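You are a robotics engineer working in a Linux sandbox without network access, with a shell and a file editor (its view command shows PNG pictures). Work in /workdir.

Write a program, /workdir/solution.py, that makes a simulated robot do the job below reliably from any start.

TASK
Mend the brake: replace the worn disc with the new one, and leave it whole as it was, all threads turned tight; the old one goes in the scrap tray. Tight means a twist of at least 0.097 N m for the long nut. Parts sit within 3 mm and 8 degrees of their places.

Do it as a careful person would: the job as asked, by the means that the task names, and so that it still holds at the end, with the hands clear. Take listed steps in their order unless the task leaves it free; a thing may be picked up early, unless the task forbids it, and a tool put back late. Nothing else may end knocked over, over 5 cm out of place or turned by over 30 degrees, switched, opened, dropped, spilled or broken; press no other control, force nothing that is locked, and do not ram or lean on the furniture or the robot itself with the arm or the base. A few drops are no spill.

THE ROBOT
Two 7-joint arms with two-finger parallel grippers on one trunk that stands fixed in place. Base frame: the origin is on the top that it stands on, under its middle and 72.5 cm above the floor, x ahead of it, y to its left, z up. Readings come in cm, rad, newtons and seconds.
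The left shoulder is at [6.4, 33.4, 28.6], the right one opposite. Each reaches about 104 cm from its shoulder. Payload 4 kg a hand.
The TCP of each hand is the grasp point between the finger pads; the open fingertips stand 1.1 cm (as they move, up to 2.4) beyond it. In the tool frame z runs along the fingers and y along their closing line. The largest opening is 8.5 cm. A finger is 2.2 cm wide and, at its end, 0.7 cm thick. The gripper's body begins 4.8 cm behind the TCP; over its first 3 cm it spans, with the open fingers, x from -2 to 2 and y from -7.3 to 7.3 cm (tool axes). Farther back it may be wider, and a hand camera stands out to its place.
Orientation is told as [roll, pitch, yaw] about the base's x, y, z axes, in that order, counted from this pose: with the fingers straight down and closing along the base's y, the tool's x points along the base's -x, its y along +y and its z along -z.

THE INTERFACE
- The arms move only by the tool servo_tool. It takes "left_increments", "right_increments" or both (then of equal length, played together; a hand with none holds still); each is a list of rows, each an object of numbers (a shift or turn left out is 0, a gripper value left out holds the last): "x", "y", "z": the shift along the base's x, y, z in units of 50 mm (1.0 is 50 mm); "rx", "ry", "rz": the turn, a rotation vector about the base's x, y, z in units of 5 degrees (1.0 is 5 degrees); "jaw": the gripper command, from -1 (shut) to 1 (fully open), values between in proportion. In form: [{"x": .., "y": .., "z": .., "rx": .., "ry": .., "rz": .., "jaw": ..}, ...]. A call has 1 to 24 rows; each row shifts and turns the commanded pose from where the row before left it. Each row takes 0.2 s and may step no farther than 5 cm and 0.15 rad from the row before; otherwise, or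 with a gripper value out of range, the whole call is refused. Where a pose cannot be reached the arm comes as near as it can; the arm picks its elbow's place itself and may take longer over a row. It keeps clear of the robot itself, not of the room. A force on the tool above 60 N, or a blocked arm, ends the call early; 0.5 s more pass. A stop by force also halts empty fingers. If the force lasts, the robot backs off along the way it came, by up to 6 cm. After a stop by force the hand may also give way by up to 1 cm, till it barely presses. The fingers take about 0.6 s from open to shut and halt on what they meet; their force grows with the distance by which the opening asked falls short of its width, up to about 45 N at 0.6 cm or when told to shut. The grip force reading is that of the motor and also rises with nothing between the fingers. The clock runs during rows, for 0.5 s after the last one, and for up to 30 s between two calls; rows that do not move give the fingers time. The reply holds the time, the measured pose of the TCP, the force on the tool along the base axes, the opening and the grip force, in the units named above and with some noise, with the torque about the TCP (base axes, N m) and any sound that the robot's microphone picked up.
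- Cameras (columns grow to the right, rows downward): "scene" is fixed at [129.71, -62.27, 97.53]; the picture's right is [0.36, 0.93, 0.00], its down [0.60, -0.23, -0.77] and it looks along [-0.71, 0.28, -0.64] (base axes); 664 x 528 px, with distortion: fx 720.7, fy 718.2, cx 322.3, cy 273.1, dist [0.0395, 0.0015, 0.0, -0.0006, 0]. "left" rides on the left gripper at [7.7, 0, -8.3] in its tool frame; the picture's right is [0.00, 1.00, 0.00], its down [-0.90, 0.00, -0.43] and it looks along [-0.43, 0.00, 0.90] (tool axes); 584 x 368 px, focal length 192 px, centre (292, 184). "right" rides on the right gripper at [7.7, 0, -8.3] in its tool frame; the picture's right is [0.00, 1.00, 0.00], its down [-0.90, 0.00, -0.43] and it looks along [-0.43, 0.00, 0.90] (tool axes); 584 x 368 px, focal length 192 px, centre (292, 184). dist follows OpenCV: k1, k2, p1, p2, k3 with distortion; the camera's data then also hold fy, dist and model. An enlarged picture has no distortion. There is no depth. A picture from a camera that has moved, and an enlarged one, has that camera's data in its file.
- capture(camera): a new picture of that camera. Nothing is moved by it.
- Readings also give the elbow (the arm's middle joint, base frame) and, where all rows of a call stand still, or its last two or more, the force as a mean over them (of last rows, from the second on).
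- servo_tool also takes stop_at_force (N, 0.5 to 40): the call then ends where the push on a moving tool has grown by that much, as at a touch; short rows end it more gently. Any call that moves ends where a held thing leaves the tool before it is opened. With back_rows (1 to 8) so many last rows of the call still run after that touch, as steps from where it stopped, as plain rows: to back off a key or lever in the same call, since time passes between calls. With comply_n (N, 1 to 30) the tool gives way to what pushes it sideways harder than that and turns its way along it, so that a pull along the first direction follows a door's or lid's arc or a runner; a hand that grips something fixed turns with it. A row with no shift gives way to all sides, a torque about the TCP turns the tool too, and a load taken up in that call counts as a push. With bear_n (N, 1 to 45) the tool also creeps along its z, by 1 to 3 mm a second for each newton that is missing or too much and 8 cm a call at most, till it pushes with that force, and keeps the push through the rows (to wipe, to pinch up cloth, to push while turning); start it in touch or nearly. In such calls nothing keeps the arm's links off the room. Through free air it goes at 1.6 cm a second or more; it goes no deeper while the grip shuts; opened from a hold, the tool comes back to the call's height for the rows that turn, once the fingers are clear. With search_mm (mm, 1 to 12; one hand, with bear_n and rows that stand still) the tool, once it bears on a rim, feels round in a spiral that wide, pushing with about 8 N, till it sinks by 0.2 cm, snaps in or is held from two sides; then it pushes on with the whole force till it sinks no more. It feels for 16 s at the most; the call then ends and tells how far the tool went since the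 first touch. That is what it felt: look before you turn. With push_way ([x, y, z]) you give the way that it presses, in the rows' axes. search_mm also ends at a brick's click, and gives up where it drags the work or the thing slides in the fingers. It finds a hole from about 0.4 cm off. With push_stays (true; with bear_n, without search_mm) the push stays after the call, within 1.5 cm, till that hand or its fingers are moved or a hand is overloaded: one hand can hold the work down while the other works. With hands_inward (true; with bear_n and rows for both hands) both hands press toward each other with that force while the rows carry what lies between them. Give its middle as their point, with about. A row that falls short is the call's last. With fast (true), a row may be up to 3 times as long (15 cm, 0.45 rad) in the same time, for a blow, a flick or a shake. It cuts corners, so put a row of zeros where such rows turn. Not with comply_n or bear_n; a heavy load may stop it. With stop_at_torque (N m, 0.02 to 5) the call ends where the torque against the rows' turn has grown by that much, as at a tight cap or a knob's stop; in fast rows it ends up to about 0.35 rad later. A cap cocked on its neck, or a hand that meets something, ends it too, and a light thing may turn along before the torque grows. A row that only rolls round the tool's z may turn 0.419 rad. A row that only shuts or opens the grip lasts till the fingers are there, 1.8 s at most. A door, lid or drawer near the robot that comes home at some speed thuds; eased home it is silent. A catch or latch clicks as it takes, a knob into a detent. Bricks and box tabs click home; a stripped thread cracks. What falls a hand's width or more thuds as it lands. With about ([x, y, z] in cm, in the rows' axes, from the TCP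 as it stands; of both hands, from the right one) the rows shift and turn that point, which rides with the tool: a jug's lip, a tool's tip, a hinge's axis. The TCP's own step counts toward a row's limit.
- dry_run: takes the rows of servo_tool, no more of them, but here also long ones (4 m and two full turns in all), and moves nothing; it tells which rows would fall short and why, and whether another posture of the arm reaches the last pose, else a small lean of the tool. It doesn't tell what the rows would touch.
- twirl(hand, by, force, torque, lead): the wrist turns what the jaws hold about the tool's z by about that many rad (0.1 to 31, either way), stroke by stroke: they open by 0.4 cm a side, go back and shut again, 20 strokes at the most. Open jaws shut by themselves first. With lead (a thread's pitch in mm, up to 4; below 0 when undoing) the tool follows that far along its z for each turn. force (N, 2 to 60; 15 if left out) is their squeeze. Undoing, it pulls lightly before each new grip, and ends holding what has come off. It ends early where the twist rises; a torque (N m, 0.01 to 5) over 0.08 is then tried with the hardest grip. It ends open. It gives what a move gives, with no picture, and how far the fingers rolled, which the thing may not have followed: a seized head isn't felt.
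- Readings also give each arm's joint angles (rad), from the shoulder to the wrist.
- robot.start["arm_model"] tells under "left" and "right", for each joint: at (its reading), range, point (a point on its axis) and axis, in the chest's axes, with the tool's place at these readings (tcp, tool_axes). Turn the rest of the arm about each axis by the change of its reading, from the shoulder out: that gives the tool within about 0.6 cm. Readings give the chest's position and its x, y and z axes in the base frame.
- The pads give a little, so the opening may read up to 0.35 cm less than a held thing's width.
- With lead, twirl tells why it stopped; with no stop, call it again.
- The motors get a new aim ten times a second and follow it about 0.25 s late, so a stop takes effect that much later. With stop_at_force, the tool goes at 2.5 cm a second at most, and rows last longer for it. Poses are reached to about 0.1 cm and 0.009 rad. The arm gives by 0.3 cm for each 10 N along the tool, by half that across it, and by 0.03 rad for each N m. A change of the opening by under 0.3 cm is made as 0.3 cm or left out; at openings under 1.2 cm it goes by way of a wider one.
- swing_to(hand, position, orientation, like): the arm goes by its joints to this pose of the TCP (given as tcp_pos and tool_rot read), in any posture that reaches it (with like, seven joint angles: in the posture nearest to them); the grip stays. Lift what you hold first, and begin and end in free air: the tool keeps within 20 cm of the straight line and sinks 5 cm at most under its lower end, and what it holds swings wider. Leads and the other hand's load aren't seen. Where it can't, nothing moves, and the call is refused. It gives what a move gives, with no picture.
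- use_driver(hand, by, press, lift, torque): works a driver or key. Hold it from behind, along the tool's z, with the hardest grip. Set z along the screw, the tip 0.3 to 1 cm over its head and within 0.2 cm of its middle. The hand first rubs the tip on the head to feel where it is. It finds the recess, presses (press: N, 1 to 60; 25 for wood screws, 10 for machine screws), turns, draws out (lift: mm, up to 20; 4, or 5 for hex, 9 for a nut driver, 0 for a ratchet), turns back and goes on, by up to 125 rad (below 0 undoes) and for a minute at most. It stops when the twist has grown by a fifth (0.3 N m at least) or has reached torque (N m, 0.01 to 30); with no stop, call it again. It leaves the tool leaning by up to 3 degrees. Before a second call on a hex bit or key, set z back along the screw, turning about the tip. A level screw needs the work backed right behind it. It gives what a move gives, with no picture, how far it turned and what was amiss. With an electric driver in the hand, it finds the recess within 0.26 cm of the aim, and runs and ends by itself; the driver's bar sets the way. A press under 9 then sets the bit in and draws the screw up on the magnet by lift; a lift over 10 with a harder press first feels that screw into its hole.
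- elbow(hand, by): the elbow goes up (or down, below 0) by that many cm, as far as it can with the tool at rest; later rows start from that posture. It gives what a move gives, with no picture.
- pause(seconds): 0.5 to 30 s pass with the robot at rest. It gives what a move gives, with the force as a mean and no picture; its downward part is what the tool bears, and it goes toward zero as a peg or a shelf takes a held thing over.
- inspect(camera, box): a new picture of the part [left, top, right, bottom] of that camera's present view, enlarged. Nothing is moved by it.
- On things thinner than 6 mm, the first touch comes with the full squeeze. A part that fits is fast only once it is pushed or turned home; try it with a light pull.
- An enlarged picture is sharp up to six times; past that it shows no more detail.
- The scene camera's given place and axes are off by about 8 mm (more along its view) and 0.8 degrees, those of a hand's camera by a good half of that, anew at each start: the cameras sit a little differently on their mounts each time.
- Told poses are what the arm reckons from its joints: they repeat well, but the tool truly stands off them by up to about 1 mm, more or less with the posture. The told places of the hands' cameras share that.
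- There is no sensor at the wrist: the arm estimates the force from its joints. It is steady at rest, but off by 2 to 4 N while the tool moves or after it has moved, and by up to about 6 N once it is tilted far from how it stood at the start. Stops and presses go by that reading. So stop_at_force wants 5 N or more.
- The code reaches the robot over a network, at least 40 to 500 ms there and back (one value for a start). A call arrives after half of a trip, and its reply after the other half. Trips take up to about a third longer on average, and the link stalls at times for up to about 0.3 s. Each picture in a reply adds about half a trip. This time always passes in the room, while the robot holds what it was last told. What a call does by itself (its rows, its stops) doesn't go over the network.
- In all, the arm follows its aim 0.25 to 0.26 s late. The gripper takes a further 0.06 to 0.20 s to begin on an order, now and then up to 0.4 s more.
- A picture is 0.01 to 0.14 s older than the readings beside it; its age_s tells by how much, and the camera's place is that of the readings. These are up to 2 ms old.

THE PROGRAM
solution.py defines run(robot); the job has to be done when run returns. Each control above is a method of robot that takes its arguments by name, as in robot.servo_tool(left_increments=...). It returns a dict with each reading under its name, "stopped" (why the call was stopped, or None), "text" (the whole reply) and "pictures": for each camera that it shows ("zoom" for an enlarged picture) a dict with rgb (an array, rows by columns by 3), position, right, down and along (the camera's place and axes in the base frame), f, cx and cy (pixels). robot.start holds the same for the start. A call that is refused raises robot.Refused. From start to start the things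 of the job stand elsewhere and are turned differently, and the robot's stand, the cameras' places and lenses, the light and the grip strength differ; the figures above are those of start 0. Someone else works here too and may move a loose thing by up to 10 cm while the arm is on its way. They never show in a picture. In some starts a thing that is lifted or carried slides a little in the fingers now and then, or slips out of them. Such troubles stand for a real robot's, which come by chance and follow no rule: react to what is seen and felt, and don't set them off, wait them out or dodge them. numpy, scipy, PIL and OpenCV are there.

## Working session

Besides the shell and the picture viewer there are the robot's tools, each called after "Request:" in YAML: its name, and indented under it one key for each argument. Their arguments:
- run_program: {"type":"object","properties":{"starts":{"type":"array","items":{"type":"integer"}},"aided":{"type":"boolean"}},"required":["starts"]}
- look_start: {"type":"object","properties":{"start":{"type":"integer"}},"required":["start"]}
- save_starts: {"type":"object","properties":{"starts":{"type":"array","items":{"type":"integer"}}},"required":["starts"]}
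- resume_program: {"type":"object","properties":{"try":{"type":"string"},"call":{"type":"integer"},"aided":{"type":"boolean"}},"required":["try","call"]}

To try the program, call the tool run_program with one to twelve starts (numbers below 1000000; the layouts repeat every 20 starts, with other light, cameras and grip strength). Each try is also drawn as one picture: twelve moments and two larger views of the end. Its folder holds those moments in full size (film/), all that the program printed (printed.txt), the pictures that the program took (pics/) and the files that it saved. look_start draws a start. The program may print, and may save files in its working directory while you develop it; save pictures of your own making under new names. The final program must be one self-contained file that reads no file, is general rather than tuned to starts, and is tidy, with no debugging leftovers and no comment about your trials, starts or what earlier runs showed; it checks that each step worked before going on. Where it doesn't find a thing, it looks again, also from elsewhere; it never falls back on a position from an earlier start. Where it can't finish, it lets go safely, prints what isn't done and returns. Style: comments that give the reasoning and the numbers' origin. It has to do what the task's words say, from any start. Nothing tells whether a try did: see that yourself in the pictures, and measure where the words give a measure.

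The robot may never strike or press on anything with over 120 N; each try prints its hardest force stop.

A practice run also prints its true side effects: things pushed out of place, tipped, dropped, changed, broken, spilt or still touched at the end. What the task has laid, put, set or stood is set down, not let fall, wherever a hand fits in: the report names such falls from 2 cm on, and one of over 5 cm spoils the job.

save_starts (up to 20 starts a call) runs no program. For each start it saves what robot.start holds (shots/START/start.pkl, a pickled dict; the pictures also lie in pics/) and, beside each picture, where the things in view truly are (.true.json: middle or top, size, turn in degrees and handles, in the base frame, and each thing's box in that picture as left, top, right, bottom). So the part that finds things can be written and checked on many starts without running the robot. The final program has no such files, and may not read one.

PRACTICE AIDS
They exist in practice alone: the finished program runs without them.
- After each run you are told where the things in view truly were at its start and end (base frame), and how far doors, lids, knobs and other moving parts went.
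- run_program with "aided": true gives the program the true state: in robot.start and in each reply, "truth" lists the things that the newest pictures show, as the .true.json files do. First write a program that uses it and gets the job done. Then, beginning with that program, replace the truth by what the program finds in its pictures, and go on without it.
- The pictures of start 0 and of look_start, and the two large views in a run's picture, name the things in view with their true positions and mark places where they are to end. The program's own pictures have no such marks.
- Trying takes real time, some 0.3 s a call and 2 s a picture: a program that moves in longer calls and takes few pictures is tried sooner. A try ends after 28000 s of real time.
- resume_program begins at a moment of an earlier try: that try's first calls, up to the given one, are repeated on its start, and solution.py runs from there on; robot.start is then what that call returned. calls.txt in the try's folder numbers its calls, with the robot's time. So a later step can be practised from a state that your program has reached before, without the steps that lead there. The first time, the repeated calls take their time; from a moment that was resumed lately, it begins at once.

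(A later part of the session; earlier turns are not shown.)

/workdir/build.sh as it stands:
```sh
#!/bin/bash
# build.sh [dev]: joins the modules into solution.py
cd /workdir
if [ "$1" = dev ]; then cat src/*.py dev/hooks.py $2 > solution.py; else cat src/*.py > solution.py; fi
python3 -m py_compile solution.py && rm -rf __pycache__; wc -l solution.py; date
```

```bash
cd /workdir && python3 dev/verdict.py 045; echo; sed -n '/STEP 9/,/STEP 10/p' runs/045_start455/log.txt | cut -c1-330 | grep -v "locate\|best_goal"
```

```text
045_start408 disc 0.0/3 | magnet 0.1/0 | hood 0.0/-1 | nuts 18.6 16.7 18.1 | worn 0.1 z1.5 | tight 3+0 search 1 rock 0 changed 0 
045_start409 disc 0.1/1 | magnet 0.1/0 | hood 0.0/0 | nuts 0.0 0.0 0.0 | worn 0.0 z1.5 | tight 3+0 search 0 rock 0 changed 1 
045_start413 disc 0.0/3 | magnet 0.0/1 | hood 0.0/0 | nuts 0.0 0.0 0.0 | worn 2.2 z1.5 | tight 3+0 search 1 rock 0 changed 0 
045_start414 disc 0.0/-2 | magnet 0.0/1 | hood 0.0/12 BAD | nuts 0.1 0.1 0.1 | worn 0.0 z1.5 | tight 3+0 search 1 rock 0 changed 0 
      the magnet slipped out of the fingers. the hood slipped out of the fingers.
045_start416 disc 0.0/0 | magnet 0.1/0 | hood 0.0/10 BAD | nuts 19.9 19.0 18.1 | worn 0.1 z1.5 | tight 3+0 search 0 rock 0 changed 1 
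      the magnet slipped out of the fingers. the hood slipped out of the fingers.
045_start419 disc 0.0/-3 | magnet 0.1/0 | hood 0.0/1 | nuts 0.1 0.1 0.1 | worn 2.1 z1.5 | tight 3+0 search 0 rock 0 changed 0 
      the magnet is not where it was.
045_start420 disc 0.0/3 | magnet 0.0/-1 | hood 0.0/0 | nuts 0.1 0.1 0.1 | worn 0.1 z1.5 | tight 3+0 search 0 rock 0 changed 0 
      the magnet slipped out of the fingers. the long nut 1 slipped out of the fingers.
045_start426 disc 0.0/-1 | magnet 0.1/0 | hood 0.0/-1 | nuts 0.1 0.1 0.1 | worn 0.0 z1.5 | tight 3+0 search 2 rock 1 changed 2 
      the new disc is not where it was. the new disc does not go home.
045_start427 disc 0.0/-1 | magnet 0.0/0 | hood 0.0/0 | nuts 0.1 0.1 0.1 | worn 0.1 z1.5 | tight 3+0 search 0 rock 0 changed 0 
      the magnet is not where it was.
045_start451 disc 0.0/0 | magnet 0.1/0 | hood 0.0/1 | nuts 16.7 18.6 16.4 | worn 0.2 z1.5 | tight 3+0 search 0 rock 0 changed 0 
045_start455 disc 0.0/1 | magnet 0.0/0 | hood 0.0/1 | nuts 18.1 16.5 16.8 | worn 0.1 z1.5 | tight 3+0 search 0 rock 0 changed 2 
      the long nut 1 does not turn tight.
045_start457 disc 0.0/3 | magnet 0.0/-1 | hood 0.0/0 | nuts 0.0 0.0 0.0 | worn 0.1 z1.5 | tight 3+0 search 0 rock 0 changed 0 

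STEP 9 fit the long nut 1
STATE step 164
 take_off(long nut 1) -> None 
 best_hold(long nut 1) -> ([29.13,-28.3,0.0]@[-1.4,0.0,0.0],.,[0.0,0.0,3.25]@[120.0,0.0,0.0]) 
  #165 843s travel<_chaos_travel<approach n12  p[29.13,-28.27,8.22] r[-0.002,0.0,2.07] F[-0.8,0.1,-0.3] o2.35 q[1.1,1.0,-0.2,0.9,0.2,1.2,-0.2]  
   look 42 look 
  #167 845s go<approach<pick n1  p[29.01,-28.34,6.24] r[-0.002,0.003,2.138] F[-2.4,1.0,-0.2] o2.35 q[1.1,1.1,-0.2,0.9,0.2,1.2,-0.3]  
  #168 846s go<approach<pick n1  p[29.21,-28.28,6.21] r[-0.002,0.003,2.136] F[-2.0,1.0,0.1] o2.35 q[1.1,1.1,-0.2,0.9,0.2,1.2,-0.3]  
  #169 847s go<approach<pick n1  p[29.12,-28.35,6.3] r[0.0,-0.005,2.136] F[-0.4,0.8,-0.5] o2.35 q[1.1,1.1,-0.2,0.9,0.2,1.2,-0.3]  
  #170 849s lower<approach<pick n8 {'stop_at_force': 6.0} p[29.11,-28.34,3.28] r[0.0,-0.005,2.136] F[-1.9,0.2,-0.2] o2.35 q[1.1,1.1,-0.2,0.9,0.2,1.1,-0.3]  
  #171 850s jaw<pick<take n1  p[29.11,-28.35,3.29] r[0.0,-0.005,2.136] F[-1.8,0.1,0.2] o1.33 q[1.1,1.1,-0.2,0.9,0.2,1.1,-0.3]  
 pick(long nut 1) -> True 
  #172 852s rise<lift<take n5  p[29.11,-28.34,4.81] r[0.0,-0.005,2.136] F[-0.5,1.5,-1.4] o1.33 q[1.1,1.1,-0.2,0.9,0.2,1.2,-0.3]  
   look 43 check_grasp [('nut', (29.0, -28.2, 2.5), -58.0, 0)]
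 check_grasp long nut 1 0.90/0.90 fit [-0.01,0.03,-3.26]@[-120.0,-0.4,-0.3] was [0.0,-0.0,-3.29]@[-120.0,-0.1,-0.2] 
  #174 856s travel<_chaos_travel<bring n16  p[20.44,-10.86,21.1] r[0.003,-0.007,1.58] F[-2.1,-0.1,-1.4] o1.33 q[1.0,0.5,-0.4,1.6,0.2,1.1,0.1]  
   look 44 check_grasp [('nut', (20.5, -10.7, 18.0), -89.0, 4)]
 check_grasp long nut 1 0.75/0.97 fit [-0.25,-0.07,-3.79]@[-119.5,-2.1,-1.3] was [0.0,-0.0,-3.29]@[-120.0,-0.1,-0.2] CHANGED [-0.25,-0.07,-3.79]@[-119.5,-2.1,-1.3]
  #176 858s go<seat<put_on n1  p[20.5,-10.79,19.39] r[0.026,-0.042,1.564] F[-0.6,0.9,-1.4] o1.33 q[1.0,0.5,-0.4,1.6,0.2,1.1,0.2]  
  #177 860s lower<seat<put_on n9 {'stop_at_force': 6.0} p[20.56,-10.87,18.19] r[0.023,-0.033,1.564] F[-0.2,-1.9,0.5] o1.33 q[1.0,0.5,-0.4,1.6,0.2,1.1,0.1] stopped in row 8 (left hand): the force on the tool changed by as much as was asked; the commanded pose now lies on the  
  #178 862s lower<seat<put_on n5 {'stop_at_force': 6.0} p[20.55,-10.87,18.19] r[0.021,-0.035,1.562] F[0.6,-1.5,0.5] o1.33 q[1.0,0.5,-0.4,1.6,0.2,1.1,0.1] stopped in row 4 (left hand): the force on the tool changed by as much as was asked; the commanded pose now lies on the  
  #179 924s twirl<tighten<put_on n0 {'by': 31,'lead': 1.25,'torque': 0.2} p[20.55,-10.73,18.33] r[0.01,-0.051,2.178] F[-2.0,-0.2,-0.5] o0.0 q[1.0,0.5,-0.4,1.6,0.2,1.1,-0.4] the grip shut on nothing ['fingers rolled: 9.46', 'strokes: 6']
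  #180 925s jaw<let_go<tighten n1  p[20.55,-10.72,18.32] r[0.01,-0.051,2.178] F[-1.7,0.0,-0.8] o2.41 q[1.0,0.5,-0.4,1.6,0.2,1.1,-0.4]  
  #181 927s go<let_go<tighten n6  p[20.75,-10.92,23.41] r[0.01,-0.051,2.178] F[-1.1,1.5,-2.4] o2.41 q[1.0,0.5,-0.4,1.5,0.2,1.2,-0.4]  
 TROUBLE in put_on the long nut 1 does not turn tight
STATE recover 181
  #182 930s travel<_chaos_travel<withdraw n10  p[17.96,-15.14,38.03] r[0.0,0.004,1.815] F[-1.0,0.5,-0.8] o2.41 q[1.1,0.5,-0.5,1.0,0.2,1.7,-0.2]  
 withdraw() -> None 
 recover() -> None 
 best_hold(long nut 1) -> ([20.61,-10.76,14.53]@[5.3,-0.2,1.0],.,[0.0,0.0,3.25]@[120.0,0.0,0.0]) 
  #183 932s travel<_chaos_travel<approach n10  p[20.62,-10.88,22.72] r[-0.01,-0.016,2.185] F[-1.3,0.9,0.4] o2.41 q[1.0,0.5,-0.4,1.5,0.2,1.2,-0.5]  
   look 45 look [('nut', (20.5, -10.7, 14.9), 66.0, 0)]
  #185 933s go<approach<pick n1  p[20.82,-11.19,20.76] r[-0.009,-0.014,2.166] F[-1.1,0.6,0.5] o2.41 q[1.0,0.5,-0.4,1.6,0.2,1.1,-0.4]  
  #186 936s lower<approach<pick n9 {'stop_at_force': 6.0} p[20.79,-11.15,17.84] r[-0.009,-0.012,2.166] F[-1.4,-0.5,0.2] o2.41 q[1.0,0.5,-0.4,1.6,0.2,1.0,-0.5]  
  #187 937s jaw<pick<take_off n1  p[20.78,-11.14,17.82] r[-0.01,-0.012,2.166] F[-1.2,-0.2,1.0] o1.33 q[1.0,0.5,-0.4,1.6,0.2,1.0,-0.5]  
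 pick(long nut 1) -> True 
  #188 992s twirl<unscrew<take_off n0 {'by': -31,'lead': -1.25} p[20.47,-10.77,18.61] r[0.002,0.017,-1.159] F[-0.6,0.2,-0.8] o1.33 q[1.6,0.5,0.5,1.6,-0.3,1.1,-3.0] it has come off its thread and is still held ['fingers rolled: -12.392', 'strokes: 5']
  #189 993s rise<lift<take_off n5  p[20.46,-10.77,20.11] r[0.002,0.016,-1.159] F[-1.4,0.9,-0.2] o1.33 q[1.7,0.5,0.6,1.6,-0.3,1.1,-2.9]  
   look 46 check_grasp [('nut', (20.4, -10.7, 17.1), 53.0, 2)]
 check_grasp long nut 1 0.82/0.82 fit [0.04,0.02,-3.95]@[-120.0,-0.2,-0.1] was [0.07,-0.0,-3.29]@[-120.0,-0.0,0.1] CHANGED [0.04,0.02,-3.95]@[-120.0,-0.2,-0.1]
  #191 999s travel<_chaos_travel<bring n24  p[27.27,-26.01,9.46] r[0.001,-0.005,2.278] F[-2.7,1.2,-0.4] o1.33 q[1.2,1.0,-0.1,1.0,0.1,1.2,-0.4]  
  #192 1000s travel<_chaos_travel<bring n3  p[27.05,-27.14,8.24] r[0.0,-0.005,2.096] F[-1.5,0.6,0.4] o1.33 q[1.2,1.0,-0.2,1.0,0.1,1.2,-0.3]  
   look 47 check_grasp [('nut', (27.0, -27.1, 5.3), -121.0, 1)]
 check_grasp long nut 1 0.75/0.84 fit [-0.17,-0.0,-3.87]@[-120.5,0.3,0.8] was [0.04,0.02,-3.95]@[-120.0,-0.2,-0.1] 
  #194 1003s go<set_down<park n1  p[27.07,-27.12,7.75] r[0.002,-0.005,2.098] F[-1.9,0.1,-0.6] o1.33 q[1.2,1.0,-0.2,1.0,0.1,1.2,-0.3]  
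  #195 1006s lower<set_down<park n18 {'stop_at_force': 6.0} p[27.03,-27.17,3.99] r[0.002,-0.007,2.098] F[-2.4,0.7,-0.2] o1.33 q[1.2,1.0,-0.2,1.0,0.2,1.1,-0.3] stopped in row 13 (left hand): the force on the tool changed by as much as was asked; the commanded pose now lies on the 
  #196 1007s lower<set_down<park n9 {'stop_at_force': 6.0} p[26.99,-27.17,3.98] r[0.0,-0.006,2.098] F[-0.9,0.4,-0.7] o1.33 q[1.2,1.0,-0.2,1.0,0.2,1.1,-0.3] stopped in row 4 (left hand): the force on the tool changed by as much as was asked; the commanded pose now lies on the  
  #197 1009s jaw<let_go<set_down n1  p[26.99,-27.18,3.97] r[0.002,-0.006,2.098] F[-1.0,0.2,-0.9] o2.41 q[1.2,1.0,-0.2,1.0,0.2,1.1,-0.3]  
  #198 1010s go<let_go<set_down n6  p[27.04,-27.17,9.01] r[0.002,-0.006,2.098] F[-1.9,-0.1,0.0] o2.41 q[1.2,1.0,-0.2,1.0,0.1,1.2,-0.3]  
 set_down() -> True 
   look 48 look [('nut', (27.0, -27.1, 1.0), -120.0, 0)]
 park() -> True 
 take_off(long nut 1) -> None 
 best_hold(long nut 1) -> ([27.03,-27.29,0.0]@[-0.5,0.0,0.0],.,[0.0,0.0,3.25]@[120.0,0.0,0.0]) 
  #200 1013s travel<_chaos_travel<approach n2  p[27.04,-27.21,8.26] r[-0.002,0.002,2.089] F[-1.3,2.3,0.6] o2.41 q[1.2,1.0,-0.2,1.0,0.2,1.2,-0.3]  
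   look 49 look 
  #202 1014s go<approach<pick n1  p[27.02,-27.26,6.33] r[-0.002,0.003,2.089] F[-1.8,-0.8,-0.2] o2.41 q[1.2,1.0,-0.2,1.0,0.2,1.1,-0.3]  
  #203 1017s lower<approach<pick n8 {'stop_at_force': 6.0} p[27.0,-27.24,3.21] r[-0.002,0.002,2.089] F[-1.9,0.4,-0.8] o2.41 q[1.2,1.1,-0.2,1.0,0.2,1.1,-0.3]  
  #204 1018s jaw<pick<take n1  p[27.01,-27.25,3.24] r[-0.002,0.002,2.08] F[-1.8,0.3,0.7] o1.28 q[1.2,1.1,-0.2,1.0,0.2,1.1,-0.3]  
 pick(long nut 1) -> True 
  #205 1020s rise<lift<take n5  p[27.01,-27.18,4.82] r[-0.002,0.002,2.08] F[-0.7,0.2,-0.5] o1.28 q[1.2,1.0,-0.2,1.0,0.2,1.1,-0.3]  
   look 50 check_grasp [('nut', (27.0, -27.1, 2.6), -121.0, 0)]
 check_grasp long nut 1 0.86/0.86 fit [-0.01,-0.0,-3.2]@[-119.7,0.1,-0.2] was [-0.0,-0.0,-3.24]@[-119.7,0.2,0.0] 
  #207 1024s travel<_chaos_travel<bring n15  p[20.5,-10.78,21.0] r[0.0,0.007,1.574] F[-1.6,0.3,-1.3] o1.28 q[1.0,0.5,-0.4,1.6,0.2,1.1,0.2]  
   look 51 check_grasp [('nut', (20.5, -10.7, 18.7), -150.0, 0)]
 check_grasp long nut 1 0.93/0.93 fit [-0.02,-0.04,-3.21]@[-119.7,0.2,-0.3] was [-0.0,0.0,-3.24]@[-119.7,0.2,0.0] 
  #209 1025s go<seat<put_on n1  p[20.46,-10.78,18.89] r[0.0,0.007,1.567] F[-1.6,0.6,-0.3] o1.28 q[1.0,0.5,-0.4,1.6,0.2,1.0,0.2]  
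  #210 1027s lower<seat<put_on n9 {'stop_at_force': 6.0} p[20.49,-10.78,17.38] r[0.0,0.007,1.567] F[-0.4,1.0,-0.2] o1.28 q[1.0,0.5,-0.3,1.7,0.2,1.0,0.1] stopped in row 9 (left hand): the force on the tool changed by as much as was asked; the commanded pose now lies on the  
  #211 1028s lower<seat<put_on n2 {'stop_at_force': 6.0} p[20.49,-10.78,17.38] r[-0.002,0.005,1.567] F[-0.1,0.9,-0.1] o1.28 q[1.0,0.5,-0.3,1.7,0.2,1.0,0.1] stopped in row 2 (left hand): the force on the tool changed by as much as was asked; the commanded pose now lies on the  
  #212 1089s twirl<tighten<put_on n0 {'by': 31,'lead': 1.25,'torque': 0.2} p[20.51,-10.68,17.08] r[-0.001,-0.011,-1.745] F[-1.2,0.9,-0.3] o2.12 q[0.6,0.8,-1.2,1.7,0.8,1.2,2.9]  ['fingers rolled: 15.882', 'strokes: 6']
  #213 1159s twirl<tighten<put_on n0 {'by': 31,'lead': 1.25,'torque': 0.2} p[20.52,-10.64,16.76] r[-0.002,-0.007,-1.761] F[-1.3,1.3,0.3] o2.12 q[0.6,0.8,-1.2,1.7,0.8,1.3,2.9]  ['fingers rolled: 15.708', 'strokes: 6']
  #214 1205s twirl<tighten<put_on n0 {'by': 31,'lead': 1.25,'torque': 0.2} p[20.53,-10.7,16.54] r[-0.002,-0.009,-1.084] F[-1.7,0.8,-1.1] o2.12 q[0.6,0.8,-1.1,1.7,0.7,1.2,2.3] the twist at the wrist rose to the torque asked for ['fingers rolled: 5.585', 'strokes: 5']
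  #215 1206s jaw<let_go<put_on n1  p[20.52,-10.7,16.53] r[-0.003,-0.009,-1.084] F[-1.6,0.9,-1.1] o2.41 q[0.6,0.8,-1.1,1.7,0.7,1.2,2.3]  
  #216 1208s go<let_go<put_on n6  p[20.48,-10.66,21.57] r[-0.003,-0.01,-1.084] F[-1.4,1.7,-0.8] o2.41 q[0.6,0.7,-1.1,1.6,0.7,1.3,2.4]  
   look 52 look [('nut', (20.5, -10.7, 14.3), -169.0, 0)]
 put_on(long nut 1) -> None 
STEP 10 fit the long nut 2
```

```bash
cd /workdir && for s in 414 416; do echo == $s; grep -n -B7 -A22 "TROUBLE in .* the hood slipped" runs/045_start$s/log.txt | grep -v "locate\|best_goal" | cut -c1-280 | head -40; done
```

```text
== 414
394-  #237 1529s jaw<pick<take n1  p[62.75,1.93,9.29] r[0.002,0.0,-2.62] F[0.7,0.4,-0.1] o3.75 q[0.6,1.1,0.2,0.8,-0.2,1.3,0.0]  
395- pick(hood) -> True 
396-  #238 1531s rise<lift<take n5  p[62.81,1.94,10.79] r[0.002,0.0,-2.618] F[-0.3,-0.1,-3.8] o3.75 q[0.6,1.0,0.2,0.8,-0.2,1.3,0.0]  
397-   look 59 check_grasp [('hood', (62.8, 1.9, 5.8), 15.0, 0)]
398- check_grasp hood 0.93/0.93 fit [-0.05,-0.04,-9.31]@[165.0,0.0,0.1] was [-0.06,-0.0,-9.29]@[165.0,0.0,0.1] 
400-  #240 1533s travel<_chaos_travel<bring n19  p[62.76,-0.78,14.64] r[0.005,0.007,-2.637] F[-0.1,-0.3,-1.7] o0.0 q[0.6,1.0,0.2,0.8,-0.2,1.3,0.1] stopped in row 4 (right hand): the held thing left the tool; the commanded pose is now the measured one 
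401: TROUBLE in put_on the hood slipped out of the fingers
402-STATE recover 240
403-  #241 1537s travel<_chaos_travel<withdraw n17  p[44.86,-18.18,38.0] r[-0.004,0.003,-2.78] F[1.4,-0.7,-2.0] o0.0 q[0.5,0.2,0.2,1.4,-0.1,1.6,0.1]  
404- withdraw() -> None 
405-  #242 1541s travel<_chaos_travel<viewpoints n12  p[56.42,-4.43,28.07] r[0.0,0.004,-2.625] F[0.2,-0.1,-0.2] o8.51 q[0.6,0.7,0.2,1.0,-0.1,1.5,0.1]  
406-   look 60 look [('hood', (64.9, 0.3, 4.3), 26.0, 0)]
407-   look 61 look 
409- identify(hood) -> True [65.   0.3  4.3] [64.95,0.32,0.0]@[13.9,0.0,0.0] mounted False
410- hunt(hood) -> None [64.95,0.32,0.0]@[13.9,0.0,0.0]
411- recover() -> None 
412- take_off(hood) -> None 
413- best_hold(hood) -> ([64.95,0.32,0.0]@[13.9,0.0,0.0],.,[0.0,0.0,9.4]@[-165.0,0.0,0.0]) 
414-  #245 1547s travel<_chaos_travel<approach n10  p[64.9,0.31,14.36] r[0.0,-0.002,-2.634] F[-1.2,-1.0,-1.4] o5.43 q[0.6,1.1,0.2,0.7,-0.2,1.4,0.1]  
415-   look 62 look 
417-  #247 1548s go<approach<pick n1  p[64.98,0.35,12.62] r[0.0,0.002,-2.633] F[-0.1,-0.6,-0.4] o5.43 q[0.6,1.1,0.2,0.7,-0.2,1.4,0.1]  
418-  #248 1549s go<approach<pick n1  p[64.91,0.33,12.27] r[0.0,-0.002,-2.643] F[-0.3,-1.0,-0.8] o5.43 q[0.6,1.1,0.2,0.7,-0.2,1.4,0.0]  
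419-  #249 1550s go<approach<pick n1  p[64.99,0.25,12.37] r[0.0,-0.002,-2.634] F[-0.1,-0.4,-1.4] o5.43 q[0.6,1.1,0.2,0.7,-0.2,1.4,0.1]  
420-  #250 1552s lower<approach<pick n8 {'stop_at_force': 6.0} p[64.98,0.33,9.35] r[0.0,-0.002,-2.634] F[-0.2,0.0,-1.2] o5.43 q[0.6,1.1,0.2,0.7,-0.2,1.3,0.1]  
421-  #251 1554s jaw<pick<take n1  p[64.95,0.31,9.36] r[0.0,-0.002,-2.634] F[-0.1,0.3,-1.2] o3.81 q[0.6,1.1,0.2,0.7,-0.2,1.3,0.1]  
422- pick(hood) -> True 
423-  #252 1556s rise<lift<take n5  p[64.99,0.26,10.88] r[0.0,-0.002,-2.634] F[-0.3,-0.1,-4.1] o3.81 q[0.6,1.1,0.2,0.7,-0.2,1.4,0.1]  
== 416
394-  #234 1504s jaw<pick<take n1  p[29.91,-14.13,9.46] r[0.0,0.002,-2.627] F[-0.9,1.3,1.3] o3.76 q[0.5,0.4,-0.2,2.3,0.1,0.5,-0.3]  
395- pick(hood) -> True 
396-  #235 1506s rise<lift<take n5  p[30.01,-14.13,10.97] r[0.002,0.004,-2.627] F[-1.5,0.1,-2.7] o3.76 q[0.5,0.3,-0.2,2.2,0.1,0.6,-0.3]  
397-   look 61 check_grasp [('hood', (30.1, -14.1, 5.8), 15.0, 0)]
398- check_grasp hood 0.93/0.93 fit [-0.01,0.03,-9.48]@[165.4,0.2,0.1] was [-0.0,-0.0,-9.46]@[165.4,0.1,-0.0] 
400-  #237 1508s travel<_chaos_travel<bring n19  p[32.29,-15.36,15.8] r[0.0,-0.002,-2.649] F[-0.8,0.1,-1.2] o2.68 q[0.4,0.2,-0.2,2.1,0.1,0.8,-0.2] stopped in row 5 (right hand): the held thing left the tool; the commanded pose is now the measured one 
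401: TROUBLE in put_on the hood slipped out of the fingers
402-STATE recover 237
403-  #238 1512s travel<_chaos_travel<withdraw n17  p[55.0,-18.08,37.99] r[0.0,0.001,-2.847] F[-1.5,0.2,-0.3] o0.0 q[0.3,0.5,-0.1,1.0,0.0,1.7,-0.0]  
404- withdraw() -> None 
405-  #239 1515s travel<_chaos_travel<viewpoints n14  p[32.32,-15.37,28.0] r[0.002,0.003,-2.55] F[-0.6,-0.1,0.9] o8.51 q[0.4,0.1,-0.2,1.9,0.0,1.2,-0.0]  
406-   look 62 look [('hood', (29.0, -9.5, 4.3), 24.0, 0)]
407-   look 63 look 
409- identify(hood) -> True [28.3 -9.2  4.3] [28.89,-9.39,0.0]@[13.6,0.0,0.0] mounted False
410- hunt(hood) -> None [28.89,-9.39,0.0]@[13.6,0.0,0.0]
411- recover() -> None 
412- take_off(hood) -> None 
413- best_hold(hood) -> ([28.89,-9.39,0.0]@[13.6,0.0,0.0],.,[0.0,0.0,9.4]@[-105.0,0.0,0.0]) 
414-  #242 1522s travel<_chaos_travel<approach n11  p[28.86,-9.39,14.29] r[0.0,0.0,-1.59] F[-1.4,-0.6,1.5] o5.43 q[0.5,0.3,-0.4,2.1,0.2,0.7,0.6]  
415-   look 64 look 
417-  #244 1523s go<approach<pick n1  p[28.93,-9.44,12.33] r[0.0,0.0,-1.594] F[-1.0,-1.0,0.8] o5.43 q[0.5,0.4,-0.3,2.1,0.2,0.7,0.5]  
418-  #245 1525s lower<approach<pick n8 {'stop_at_force': 6.0} p[28.92,-9.42,9.26] r[0.0,0.0,-1.592] F[-0.7,0.0,2.9] o5.43 q[0.6,0.4,-0.3,2.2,0.2,0.6,0.5]  
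419-  #246 1527s jaw<pick<take n1  p[28.91,-9.42,9.3] r[0.0,0.0,-1.592] F[-1.7,-0.2,3.1] o3.81 q[0.6,0.4,-0.3,2.2,0.2,0.6,0.5]  
420- pick(hood) -> True 
421-  #247 1529s rise<lift<take n5  p[28.89,-9.41,10.87] r[0.0,0.0,-1.594] F[-1.2,1.8,-2.6] o3.81 q[0.5,0.4,-0.3,2.2,0.2,0.6,0.5]  
422-   look 65 check_grasp [('hood', (29.0, -9.4, 5.8), 24.0, 0)]
423- check_grasp hood 0.88/0.88 fit [0.03,0.03,-9.37]@[104.9,0.1,0.1] was [0.02,0.0,-9.3]@[104.9,0.0,0.0] 
```

```bash
cd /workdir && sed -n '/STEP 7/,/STEP 8/p' runs/045_start426/log.txt | cut -c1-300 | grep -v "best_goal"
```

```text
STEP 7 fit the new disc
STATE step 122
 take_off(new disc) -> None 
 best_hold(new disc) -> ([15.76,-22.64,0.0]@[30.5,0.0,0.0],.,[0.64,0.17,3.53]@[-165.0,-30.0,0.0]) 
  #123 802s travel<_chaos_travel<approach n24  p[17.89,-20.32,10.72] r[0.0,-0.531,-2.341] F[-1.5,0.1,1.1] o5.0 q[0.2,0.7,-0.8,2.2,0.4,1.1,-0.5]  
  #124 803s travel<_chaos_travel<approach n2  p[17.94,-20.38,7.79] r[-0.002,-0.529,-2.341] F[-1.5,0.7,2.0] o5.0 q[0.3,0.7,-0.8,2.2,0.4,1.0,-0.6]  
   look 34 look [('new', (16.6, -28.0, 1.1), 155.0, 0)]
     locate ([16.94,-22.83,0.0]@[18.6,0.0,0.0],0.16)
 TROUBLE in pick the new disc is not where it was
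 TROUBLE in put_on the new disc is not where it was
STATE recover 125
  #126 809s travel<_chaos_travel<withdraw n18  p[34.89,-18.18,38.03] r[0.003,-0.007,-2.663] F[-1.8,-0.3,0.3] o5.0 q[-0.4,0.1,-1.0,1.6,0.1,1.5,-0.1]  
 withdraw() -> None 
  #127 812s travel<_chaos_travel<viewpoints n10  p[26.51,-11.13,28.0] r[-0.001,-0.002,-2.32] F[-1.5,-0.2,2.4] o8.53 q[-0.2,0.1,-1.1,1.9,0.1,1.2,-0.1]  
   look 35 look [('new', (17.1, -31.2, 1.1), 157.0, 0)]
   look 36 look 
     locate_ credible [17.17,-31.17,0.0]@[-21.7,0.0,0.0] 0.88 True
 identify(new disc) -> True [ 17.4 -30.7   1. ] [17.17,-31.17,0.0]@[38.3,0.0,0.0] mounted False
 hunt(new disc) -> None [17.17,-31.17,0.0]@[38.3,0.0,0.0]
 recover() -> None 
 take_off(new disc) -> None 
 best_hold(new disc) -> None 
 pick(new disc) -> False 
 best_hold(new disc) -> ([17.17,-31.17,0.0]@[38.3,0.0,0.0],.,[0.59,-0.59,3.5]@[135.0,-35.0,0.0]) 
  #130 822s travel<_chaos_travel<approach n17  p[20.75,-31.58,7.58] r[-0.003,-0.618,3.03] F[-0.7,0.1,3.3] o5.0 q[-0.4,0.7,-0.6,2.2,0.3,0.9,-0.5]  
   look 37 look 
     locate ([17.21,-31.33,0.0]@[38.6,0.0,0.0],0.88)
  #132 824s go<approach<pick n1  p[19.65,-31.59,5.93] r[-0.003,-0.618,3.03] F[-1.6,-0.3,1.5] o5.0 q[-0.4,0.7,-0.6,2.3,0.3,0.8,-0.5]  
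  #133 825s go<approach<pick n1  p[19.81,-31.58,5.96] r[0.002,-0.607,3.035] F[-1.2,0.3,1.6] o5.0 q[-0.4,0.7,-0.6,2.3,0.3,0.8,-0.5]  
  #134 827s lower<approach<pick n9 {'stop_at_force': 6.0} p[18.12,-31.4,3.46] r[0.002,-0.609,3.037] F[-0.3,0.4,3.3] o5.0 q[-0.4,0.8,-0.5,2.3,0.4,0.7,-0.6]  
  #135 829s jaw<pick<<genexpr> n1  p[18.14,-31.4,3.48] r[0.0,-0.609,3.037] F[-0.2,0.0,3.2] o3.4 q[-0.4,0.8,-0.5,2.3,0.4,0.7,-0.6]  
 pick(new disc) -> True 
  #136 830s rise<lift<shift n5  p[18.07,-31.4,4.94] r[0.002,-0.609,3.037] F[-2.4,2.4,-0.5] o3.4 q[-0.4,0.8,-0.5,2.3,0.3,0.8,-0.5]  
   look 38 check_grasp [('new', (17.0, -31.3, 2.5), 157.0, 0)]
 check_grasp new disc 0.95/0.95 fit [-1.24,0.04,-3.43]@[-129.8,-24.1,-26.3] was [-1.23,-0.0,-3.39]@[-129.8,-24.0,-26.1] 
  #138 835s travel<_chaos_travel<bring n14  p[39.77,-33.67,7.81] r[0.003,-0.609,2.619] F[-1.4,2.6,-1.0] o3.4 q[-0.5,0.9,-0.5,1.6,0.1,1.3,-0.5]  
   look 39 check_grasp [('new', (38.9, -33.1, 5.4), 133.0, 0)]
 check_grasp new disc 0.97/0.99 fit [-1.25,0.01,-3.43]@[-129.8,-24.3,-26.3] was [-1.23,0.0,-3.39]@[-129.8,-24.0,-26.1] 
  #140 836s go<set_down<park n1  p[39.8,-33.64,7.3] r[0.003,-0.609,2.621] F[-1.0,0.9,1.4] o3.4 q[-0.5,0.9,-0.5,1.6,0.1,1.2,-0.5]  
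  #141 839s lower<set_down<park n18 {'stop_at_force': 6.0} p[39.8,-33.59,3.46] r[0.002,-0.609,2.621] F[-0.5,-0.2,0.8] o3.4 q[-0.5,1.0,-0.5,1.7,0.1,1.2,-0.5] stopped in row 13 (right hand): the force on the tool changed by as much as was asked; the commanded pose now lies on th 
  #142 841s lower<set_down<park n9 {'stop_at_force': 6.0} p[39.78,-33.62,3.45] r[-0.002,-0.609,2.623] F[-1.2,0.2,0.1] o3.4 q[-0.5,1.0,-0.5,1.7,0.1,1.2,-0.5] stopped in row 3 (right hand): the force on the tool changed by as much as was asked; the commanded pose now lies on the 
  #143 842s jaw<let_go<set_down n1  p[39.78,-33.62,3.44] r[-0.002,-0.609,2.623] F[-1.1,0.5,-0.3] o5.0 q[-0.5,1.0,-0.5,1.7,0.1,1.2,-0.5]  
  #144 844s go<let_go<set_down n6  p[42.28,-35.08,7.56] r[-0.002,-0.609,2.623] F[-2.5,0.5,-1.0] o5.0 q[-0.5,0.9,-0.5,1.5,0.1,1.3,-0.5]  
 set_down() -> True 
   look 40 look [('new', (38.9, -33.1, 1.1), 133.0, 0)]
     locate ([38.94,-33.18,0.0]@[13.0,0.0,0.0],0.92)
 park() -> True 
 shift(new disc) -> None 
 best_hold(new disc) -> ([38.94,-33.18,0.0]@[13.0,0.0,0.0],.,[0.0,0.0,3.29]@[150.0,0.0,0.0]) 
  #146 847s travel<_chaos_travel<approach n8  p[38.92,-33.2,8.32] r[0.002,0.003,2.84] F[-0.3,-0.7,0.0] o5.0 q[-0.3,0.5,-0.4,2.2,0.4,0.5,-0.7]  
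   look 41 look 
     locate ([38.95,-33.17,0.0]@[12.9,0.0,0.0],0.86)
  #148 849s go<approach<pick n1  p[38.89,-33.17,6.22] r[0.002,0.002,2.84] F[0.2,0.4,1.8] o5.0 q[-0.3,0.5,-0.4,2.2,0.4,0.5,-0.7]  
  #149 852s lower<approach<pick n8 {'stop_at_force': 6.0} p[38.97,-33.19,3.26] r[0.002,0.002,2.84] F[-0.4,-0.3,2.1] o5.0 q[-0.2,0.6,-0.3,2.2,0.5,0.4,-0.8]  
  #150 854s jaw<pick<take n1  p[38.97,-33.18,3.27] r[0.002,0.002,2.84] F[-0.1,-0.3,2.3] o3.4 q[-0.2,0.6,-0.3,2.2,0.5,0.4,-0.8]  
 pick(new disc) -> True 
  #151 855s rise<lift<take n5  p[38.89,-33.17,4.77] r[0.0,0.003,2.84] F[0.3,-2.0,-0.4] o3.4 q[-0.3,0.6,-0.4,2.2,0.5,0.4,-0.8]  
   look 42 check_grasp [('new', (38.8, -33.1, 2.5), 133.0, 0)]
 check_grasp new disc 1.00/1.00 fit [0.02,0.02,-3.31]@[-149.8,0.1,0.2] was [0.03,-0.0,-3.27]@[-149.8,0.0,0.2] 
  #153 860s travel<_chaos_travel<bring n16  p[35.07,-18.0,21.07] r[-0.002,0.007,-2.644] F[-1.3,-0.5,-1.6] o3.4 q[-0.2,0.3,-0.9,2.0,0.2,1.0,-0.2]  
   look 43 check_grasp [('new', (35.0, -18.1, 18.8), -178.0, 0)]
 check_grasp new disc 0.96/0.98 fit [0.11,0.08,-3.37]@[-147.9,0.4,0.2] was [0.03,0.0,-3.27]@[-149.8,0.0,0.2] 
  #155 861s go<seat<put_on n1  p[35.08,-18.02,18.92] r[0.005,0.003,-2.648] F[-0.4,-1.5,-0.8] o3.4 q[-0.2,0.3,-0.8,2.0,0.3,0.9,-0.3]  
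  #156 865s lower<seat<put_on n21 {'stop_at_force': 6.0} p[35.1,-17.98,15.63] r[0.005,0.003,-2.648] F[-1.4,0.5,-0.5] o3.36 q[-0.1,0.4,-0.8,2.1,0.4,0.8,-0.4] stopped in row 14 (right hand): the force on the tool changed by as much as was asked; the commanded pose now lies on th 
  #157 866s lower<seat<put_on n10 {'stop_at_force': 6.0} p[35.09,-17.94,15.55] r[0.005,0.003,-2.648] F[-1.4,0.2,0.8] o3.36 q[-0.1,0.4,-0.8,2.1,0.4,0.8,-0.4] stopped in row 3 (right hand): the force on the tool changed by as much as was asked; the commanded pose now lies on the 
  #158 875s press<seat<put_on n2 {'push_way': [0,0,-1],'bear_n': 10,'search_mm': 4} p[35.04,-17.99,14.19] r[0.0,0.026,-2.707] F[-0.6,1.5,3.1] o3.36 q[-0.1,0.4,-0.7,2.1,0.4,0.7,-0.4] stopped in row 2 (right hand): it sank and bears again, or is held from two sides; the commanded pose is now the measu
  #159 879s press<seat<put_on n16 {'push_way': [0,0,-1],'bear_n': 8} p[35.13,-17.93,14.19] r[0.0,0.031,-2.707] F[0.1,-0.7,7.0] o3.36 q[-0.1,0.4,-0.7,2.1,0.4,0.7,-0.4]  
 TROUBLE in put_on the new disc does not go home
STATE recover 159
  #160 882s rise<lift<free_hand n11  p[35.04,-17.97,19.02] r[0.0,0.03,-2.707] F[1.0,2.6,-2.2] o3.36 q[-0.2,0.3,-0.8,2.1,0.3,0.9,-0.3]  
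   look 44 check_grasp [('new', (34.9, -18.0, 16.4), -179.0, 0)]
 check_grasp new disc 0.78/0.96 fit [0.24,0.03,-3.76]@[-147.0,1.9,1.4] was [0.03,0.0,-3.27]@[-149.8,0.0,0.2] CHANGED [0.24,0.03,-3.76]@[-147.0,1.9,1.4]
  #162 887s travel<_chaos_travel<bring n13  p[38.92,-33.21,7.85] r[0.004,0.039,2.62] F[-1.4,0.4,-0.3] o3.36 q[-0.3,0.5,-0.4,2.2,0.4,0.5,-0.9]  
  #163 888s go<travel<_chaos_travel n1  p[38.93,-33.18,7.9] r[0.004,0.04,2.621] F[-1.6,0.1,-0.9] o3.36 q[-0.3,0.5,-0.4,2.2,0.4,0.5,-0.9]  
  #164 889s go<travel<_chaos_travel n1  p[39.06,-33.2,8.1] r[-0.003,0.042,2.614] F[-0.2,0.5,0.1] o3.36 q[-0.3,0.5,-0.4,2.2,0.4,0.5,-0.9]  
   look 45 check_grasp [('new', (39.0, -33.2, 5.5), 126.0, 1)]
 check_grasp new disc 0.93/0.97 fit [0.21,0.02,-3.72]@[-145.7,1.9,1.5] was [0.24,0.03,-3.76]@[-147.0,1.9,1.4] 
  #166 890s go<set_down<park n1  p[39.0,-33.24,7.58] r[-0.002,0.042,2.616] F[-0.2,0.8,0.7] o3.36 q[-0.3,0.5,-0.4,2.2,0.4,0.5,-0.9]  
  #167 894s lower<set_down<park n18 {'stop_at_force': 6.0} p[39.06,-33.22,3.69] r[-0.002,0.04,2.616] F[-0.7,2.6,0.3] o3.36 q[-0.2,0.6,-0.2,2.3,0.5,0.3,-1.0] stopped in row 13 (right hand): the force on the tool changed by as much as was asked; the commanded pose now lies on th 
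  #168 895s lower<set_down<park n9 {'stop_at_force': 6.0} p[39.08,-33.22,3.69] r[-0.002,0.042,2.616] F[0.1,1.8,0.7] o3.36 q[-0.2,0.6,-0.2,2.3,0.5,0.3,-1.0] stopped in row 3 (right hand): the force on the tool changed by as much as was asked; the commanded pose now lies on the 
  #169 896s jaw<let_go<set_down n1  p[39.08,-33.22,3.68] r[-0.002,0.042,2.616] F[0.4,1.8,0.2] o5.0 q[-0.2,0.6,-0.2,2.3,0.5,0.3,-1.0]  
  #170 898s go<let_go<set_down n6  p[38.81,-33.11,8.74] r[-0.002,0.044,2.616] F[-2.2,-0.5,0.5] o5.0 q[-0.3,0.4,-0.4,2.2,0.4,0.5,-0.9]  
 set_down() -> True 
   look 46 look [('new', (39.0, -33.2, 1.1), 126.0, 0)]
     locate ([39.03,-33.21,0.0]@[6.1,0.0,0.0],0.84)
 park() -> True 
  #172 903s travel<_chaos_travel<withdraw n17  p[34.88,-18.21,38.0] r[0.003,0.002,-2.665] F[0.9,-0.7,-1.3] o5.0 q[-0.2,0.1,-0.8,1.6,0.0,1.5,-0.0]  
 withdraw() -> None 
 recover() -> None 
 take_off(new disc) -> None 
 best_hold(new disc) -> ([39.03,-33.21,0.0]@[6.1,0.0,0.0],.,[0.0,0.0,3.29]@[150.0,0.0,0.0]) 
  #173 908s travel<_chaos_travel<approach n17  p[38.99,-33.26,8.22] r[0.001,-0.002,2.725] F[0.1,1.2,2.1] o5.0 q[-0.3,0.5,-0.4,2.2,0.4,0.5,-0.8]  
   look 47 look 
     locate ([39.03,-33.21,0.0]@[5.6,0.0,0.0],0.92)
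  #175 910s go<approach<pick n1  p[39.0,-33.16,6.2] r[0.0,0.0,2.716] F[-0.1,-0.5,1.6] o5.0 q[-0.3,0.5,-0.4,2.2,0.4,0.5,-0.8]  
  #176 911s go<approach<pick n1  p[39.01,-33.33,6.35] r[0.0,0.002,2.716] F[1.4,-2.1,0.3] o5.0 q[-0.3,0.5,-0.4,2.2,0.4,0.5,-0.8]  
  #177 912s go<approach<pick n1  p[39.0,-33.15,6.22] r[0.0,0.002,2.716] F[1.3,-0.9,0.8] o5.0 q[-0.3,0.5,-0.4,2.2,0.4,0.5,-0.8]  
  #178 914s lower<approach<pick n8 {'stop_at_force': 6.0} p[39.01,-33.25,3.31] r[-0.002,-0.009,2.716] F[1.4,1.7,2.1] o5.0 q[-0.2,0.6,-0.3,2.2,0.4,0.4,-0.8]  
  #179 915s jaw<pick<take n1  p[39.06,-33.23,3.34] r[-0.002,-0.007,2.716] F[1.4,0.3,2.0] o3.4 q[-0.2,0.6,-0.3,2.2,0.4,0.4,-0.8]  
 pick(new disc) -> True 
  #180 917s rise<lift<take n5  p[39.02,-33.2,4.9] r[-0.002,-0.007,2.716] F[-0.7,2.4,-1.6] o3.4 q[-0.3,0.6,-0.3,2.2,0.4,0.4,-0.8]  
   look 48 check_grasp [('new', (39.0, -33.2, 2.6), 126.0, 0)]
 check_grasp new disc 0.98/0.98 fit [0.0,0.04,-3.4]@[-150.0,-0.2,-0.2] was [0.01,-0.0,-3.34]@[-150.0,-0.3,-0.3] 
  #182 922s travel<_chaos_travel<bring n16  p[35.11,-18.03,21.09] r[0.003,-0.012,-2.644] F[-2.3,-0.9,0.4] o3.4 q[-0.2,0.3,-0.8,2.0,0.2,1.0,-0.2]  
   look 49 check_grasp [('new', (35.0, -18.1, 18.9), 179.0, 0)]
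 check_grasp new disc 0.98/0.99 fit [0.06,0.04,-3.35]@[-149.9,0.2,-0.1] was [0.01,0.0,-3.34]@[-150.0,-0.3,-0.3] 
  #184 923s go<seat<put_on n1  p[35.13,-17.99,18.94] r[0.004,-0.014,-2.646] F[-1.1,1.8,-0.3] o3.4 q[-0.2,0.3,-0.8,2.0,0.3,0.9,-0.3]  
  #185 928s lower<seat<put_on n21 {'stop_at_force': 6.0} p[35.1,-17.98,13.84] r[0.002,-0.014,-2.644] F[-1.9,2.1,3.7] o3.4 q[-0.1,0.4,-0.7,2.1,0.4,0.8,-0.4] stopped in row 21 (right hand): the force on the tool changed by as much as was asked; the commanded pose now lies on th 
  #186 929s lower<seat<put_on n2 {'stop_at_force': 6.0} p[35.09,-17.98,13.84] r[0.002,-0.012,-2.644] F[-2.6,1.9,1.9] o3.4 q[-0.1,0.4,-0.7,2.1,0.4,0.8,-0.4] stopped in row 2 (right hand): the force on the tool changed by as much as was asked; the commanded pose now lies on the 
  #187 930s jaw<let_go<put_on n1  p[35.1,-17.98,13.84] r[0.002,-0.012,-2.644] F[-2.1,2.1,1.3] o5.0 q[-0.1,0.4,-0.7,2.1,0.4,0.8,-0.4]  
  #188 932s go<let_go<put_on n6  p[35.14,-17.94,18.86] r[0.002,-0.01,-2.644] F[0.1,-0.5,-1.7] o5.0 q[-0.2,0.3,-0.8,2.0,0.3,0.9,-0.3]  
   look 50 look [('new', (35.0, -18.0, 11.6), 179.0, 0)]
     locate ([35.08,-18.04,10.5]@[58.7,0.0,0.0],0.90)
 put_on(new disc) -> None 
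STEP 8 fit the magnet
```

```bash
cd /workdir && ./build.sh && cmp solution.py old/solution_043.py && echo same
```

```text
2099 solution.py
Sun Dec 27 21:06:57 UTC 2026
same
```

Request:
run_program:
  starts: [4001,4002,4004,4006,4007,4008,4011,4015,4031,4035,4037,4020]

```text
start 4001: the program ran to its end; ended at 1553 s after 270 calls; force stops 0; side effects: none; picture: runs/046_start4001/film.png
truly, at the start (base frame, cm): new disc middle [31.2, -17.4, 1.1], turned 9.0 degrees; brake hood middle [55.0, -18.0, 14.0], turned 0.0 degrees; scrap tray top [85.7, -13.1, 0.4], turned -14.0 degrees; leaflet middle [48.1, 11.7, 13.3], turned -14.0 degrees
truly, at the end (base frame, cm): new disc middle [55.0, -18.0, 11.6], turned -2.0 degrees; brake hood middle [55.0, -18.0, 14.0], turned 1.0 degrees; worn disc middle [83.5, -12.6, 1.5], turned -16.0 degrees; scrap tray top [85.7, -13.1, 0.4], turned -14.0 degrees; leaflet middle [48.1, 11.7, 13.3], turned -14.0 degrees
Trying again: the long nut 2 slipped out of the fingers.

start 4002: the program ran to its end; ended at 1509 s after 231 calls; force stops 0; side effects: none; picture: runs/046_start4002/film.png
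truly, at the start (base frame, cm): new disc middle [29.6, -9.5, 1.1], turned 143.0 degrees; brake hood middle [45.0, -18.0, 14.0], turned 0.0 degrees; scrap tray top [73.1, -24.3, 0.4], turned -11.0 degrees; leaflet middle [34.3, 11.9, 13.3], turned 12.0 degrees
truly, at the end (base frame, cm): new disc middle [45.0, -18.0, 11.6], turned 117.0 degrees; brake hood middle [45.0, -18.0, 14.0], turned 1.0 degrees; worn disc middle [73.1, -24.2, 1.5], turned -11.0 degrees; scrap tray top [73.2, -24.3, 0.4], turned -11.0 degrees; leaflet middle [34.3, 11.9, 13.3], turned 12.0 degrees

start 4004: the program ran to its end; ended at 1512 s after 236 calls; force stops 0; side effects: none; picture: runs/046_start4004/film.png
truly, at the start (base frame, cm): new disc middle [17.5, -21.5, 1.1], turned 166.0 degrees; brake hood middle [45.0, -18.0, 14.0], turned 0.0 degrees; scrap tray top [78.0, -17.5, 0.4], turned -18.0 degrees; leaflet middle [32.4, 10.2, 13.3], turned 17.0 degrees
truly, at the end (base frame, cm): brake hood middle [45.0, -18.0, 14.0], turned 0.0 degrees; worn disc middle [75.9, -16.7, 1.5], turned -18.0 degrees; scrap tray top [78.0, -17.5, 0.4], turned -18.0 degrees; leaflet middle [32.4, 10.2, 13.3], turned 17.0 degrees

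start 4006: the program ran to its end; ended at 1560 s after 235 calls; force stops 0; side effects: none; picture: runs/046_start4006/film.png
truly, at the start (base frame, cm): new disc middle [15.7, -22.7, 1.1], turned 153.0 degrees; brake hood middle [35.0, -18.0, 14.0], turned 0.0 degrees; scrap tray top [62.7, -23.3, 0.4], turned 4.0 degrees; leaflet middle [35.3, 8.7, 13.3], turned 18.0 degrees; scrap tray middle [62.7, -23.3, 1.8], turned 4.0 degrees
truly, at the end (base frame, cm): brake hood middle [35.0, -18.0, 14.0], turned -1.0 degrees; worn disc middle [62.7, -23.3, 1.5], turned -26.0 degrees; scrap tray top [62.7, -23.3, 0.4], turned 4.0 degrees; leaflet middle [35.3, 8.7, 13.3], turned 18.0 degrees

start 4007: the program ran to its end; ended at 1541 s after 265 calls; force stops 0; side effects: none; picture: runs/046_start4007/film.png
truly, at the start (base frame, cm): new disc middle [32.5, -32.4, 1.1], turned -42.0 degrees; brake hood middle [35.0, -18.0, 14.0], turned 0.0 degrees; scrap tray top [67.4, -28.3, 0.4], turned 4.0 degrees; leaflet middle [30.7, 5.5, 13.3], turned -11.0 degrees; scrap tray middle [67.4, -28.3, 1.8], turned 4.0 degrees
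truly, at the end (base frame, cm): new disc middle [35.0, -18.0, 11.6], turned 1.0 degrees; brake hood middle [35.0, -18.0, 14.0], turned 0.0 degrees; worn disc middle [67.5, -28.3, 1.5], turned -11.0 degrees; scrap tray top [67.5, -28.3, 0.4], turned 4.0 degrees; leaflet middle [30.7, 5.5, 13.3], turned -11.0 degrees
Trying again: the long nut 3 is not where it was.

start 4008: the program ran to its end; ended at 1496 s after 229 calls; force stops 0; side effects: none; picture: runs/046_start4008/film.png
truly, at the start (base frame, cm): new disc middle [22.0, -29.5, 1.1], turned 73.0 degrees; brake hood middle [45.0, -18.0, 14.0], turned 0.0 degrees; scrap tray top [72.0, -16.4, 0.4], turned 12.0 degrees; leaflet middle [41.6, 4.9, 13.3], turned -3.0 degrees; scrap tray middle [72.0, -16.4, 1.8], turned 12.0 degrees
truly, at the end (base frame, cm): brake hood middle [45.0, -18.0, 14.0], turned 1.0 degrees; worn disc middle [72.0, -16.4, 1.5], turned -2.0 degrees; scrap tray top [72.0, -16.4, 0.4], turned 12.0 degrees; leaflet middle [41.6, 4.9, 13.3], turned -3.0 degrees

start 4011: the program ran to its end; ended at 1590 s after 271 calls; force stops 0; side effects: none; picture: runs/046_start4011/film.png
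truly, at the start (base frame, cm): new disc middle [23.2, -34.0, 1.1], turned -131.0 degrees; brake hood middle [13.0, -15.0, 14.0], turned 90.0 degrees
truly, at the end (base frame, cm): new disc middle [13.0, -15.0, 11.6], turned -148.0 degrees; brake magnet middle [12.0, -15.1, 13.3], turned 90.0 degrees; long nut middle [8.0, -15.0, 14.3], turned 69.0 degrees; long nut middle [15.5, -19.3, 14.3], turned 67.0 degrees; long nut middle [15.5, -10.7, 14.3], turned 11.0 degrees; brake hood middle [13.0, -15.0, 14.0], turned 91.0 degrees; worn disc middle [16.7, 12.7, 1.5], turned 64.0 degrees; scrap tray top [16.6, 12.6, 0.4], turned 96.0 degrees
Trying again: the long nut 1 slipped out of the fingers.

start 4015: the program ran to its end; ended at 1567 s after 242 calls; force stops 0; side effects: none; picture: runs/046_start4015/film.png
truly, at the start (base frame, cm): new disc middle [25.9, -40.4, 1.1], turned -98.0 degrees; brake hood middle [18.0, -15.0, 14.0], turned 90.0 degrees; scrap tray top [19.3, 16.4, 0.4], turned 113.0 degrees
truly, at the end (base frame, cm): new disc middle [18.0, -15.0, 11.6], turned -150.0 degrees; brake hood middle [18.0, -15.0, 14.0], turned 92.0 degrees; worn disc middle [19.3, 16.3, 1.5], turned 128.0 degrees; scrap tray top [19.3, 16.4, 0.4], turned 113.0 degrees; leaflet middle [-14.0, -27.9, 13.3], turned 99.0 degrees

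start 4031: the program ran to its end; ended at 1866 s after 296 calls; force stops 0; side effects: none; picture: runs/046_start4031/film.png
truly, at the start (base frame, cm): new disc middle [23.2, -34.0, 1.1], turned -131.0 degrees; brake hood middle [13.0, -15.0, 14.0], turned 90.0 degrees; scrap tray top [16.6, 12.6, 0.4], turned 96.0 degrees; scrap tray middle [16.6, 12.6, 1.8], turned 96.0 degrees
truly, at the end (base frame, cm): new disc middle [13.0, -15.0, 11.6], turned -90.0 degrees; brake hood middle [13.0, -15.0, 14.0], turned 94.0 degrees; worn disc middle [16.7, 12.8, 1.5], turned 63.0 degrees; scrap tray top [16.6, 12.6, 0.4], turned 96.0 degrees
Trying again: the hood slipped out of the fingers.

start 4035: the program ran to its end; ended at 1539 s after 242 calls; force stops 0; side effects: none; picture: runs/046_start4035/film.png
truly, at the start (base frame, cm): new disc middle [25.9, -40.4, 1.1], turned -98.0 degrees; brake hood middle [18.0, -15.0, 14.0], turned 90.0 degrees
truly, at the end (base frame, cm): new disc middle [18.0, -15.0, 11.6], turned -150.0 degrees; brake hood middle [18.0, -15.0, 14.0], turned 91.0 degrees; worn disc middle [19.2, 16.4, 1.5], turned 127.0 degrees; scrap tray top [19.3, 16.4, 0.4], turned 113.0 degrees; leaflet middle [-14.0, -27.9, 13.3], turned 99.0 degrees

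start 4037: the program ran to its end; ended at 1520 s after 233 calls; force stops 0; side effects: none; picture: runs/046_start4037/film.png
truly, at the start (base frame, cm): new disc middle [27.0, -11.0, 1.1], turned 166.0 degrees; brake hood middle [18.0, 5.0, 14.0], turned 90.0 degrees; scrap tray top [22.0, 24.3, 0.4], turned 91.0 degrees; scrap tray middle [22.0, 24.3, 1.8], turned 91.0 degrees
truly, at the end (base frame, cm): new disc middle [18.0, 5.0, 11.6], turned -150.0 degrees; brake hood middle [18.0, 5.0, 14.0], turned 90.0 degrees; worn disc middle [22.0, 24.3, 1.5], turned 89.0 degrees; scrap tray top [22.0, 24.3, 0.4], turned 91.0 degrees; scrap tray middle [22.0, 24.3, 1.8], turned 91.0 degrees

start 4020: the program ran to its end; ended at 1481 s after 243 calls; force stops 0; side effects: none; picture: runs/046_start4020/film.png
truly, at the start (base frame, cm): new disc middle [20.6, -31.5, 1.1], turned -94.0 degrees; brake hood middle [35.0, -18.0, 14.0], turned 0.0 degrees; scrap tray top [65.0, -18.7, 0.4], turned -8.0 degrees; leaflet middle [38.6, 8.5, 13.3], turned 10.0 degrees; scrap tray middle [65.0, -18.7, 1.8], turned -8.0 degrees
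truly, at the end (base frame, cm): brake hood middle [35.0, -18.0, 14.0], turned -1.0 degrees; worn disc middle [65.0, -18.7, 1.5], turned -24.0 degrees; scrap tray top [65.0, -18.7, 0.4], turned -8.0 degrees; leaflet middle [38.6, 8.5, 13.3], turned 10.0 degrees
```

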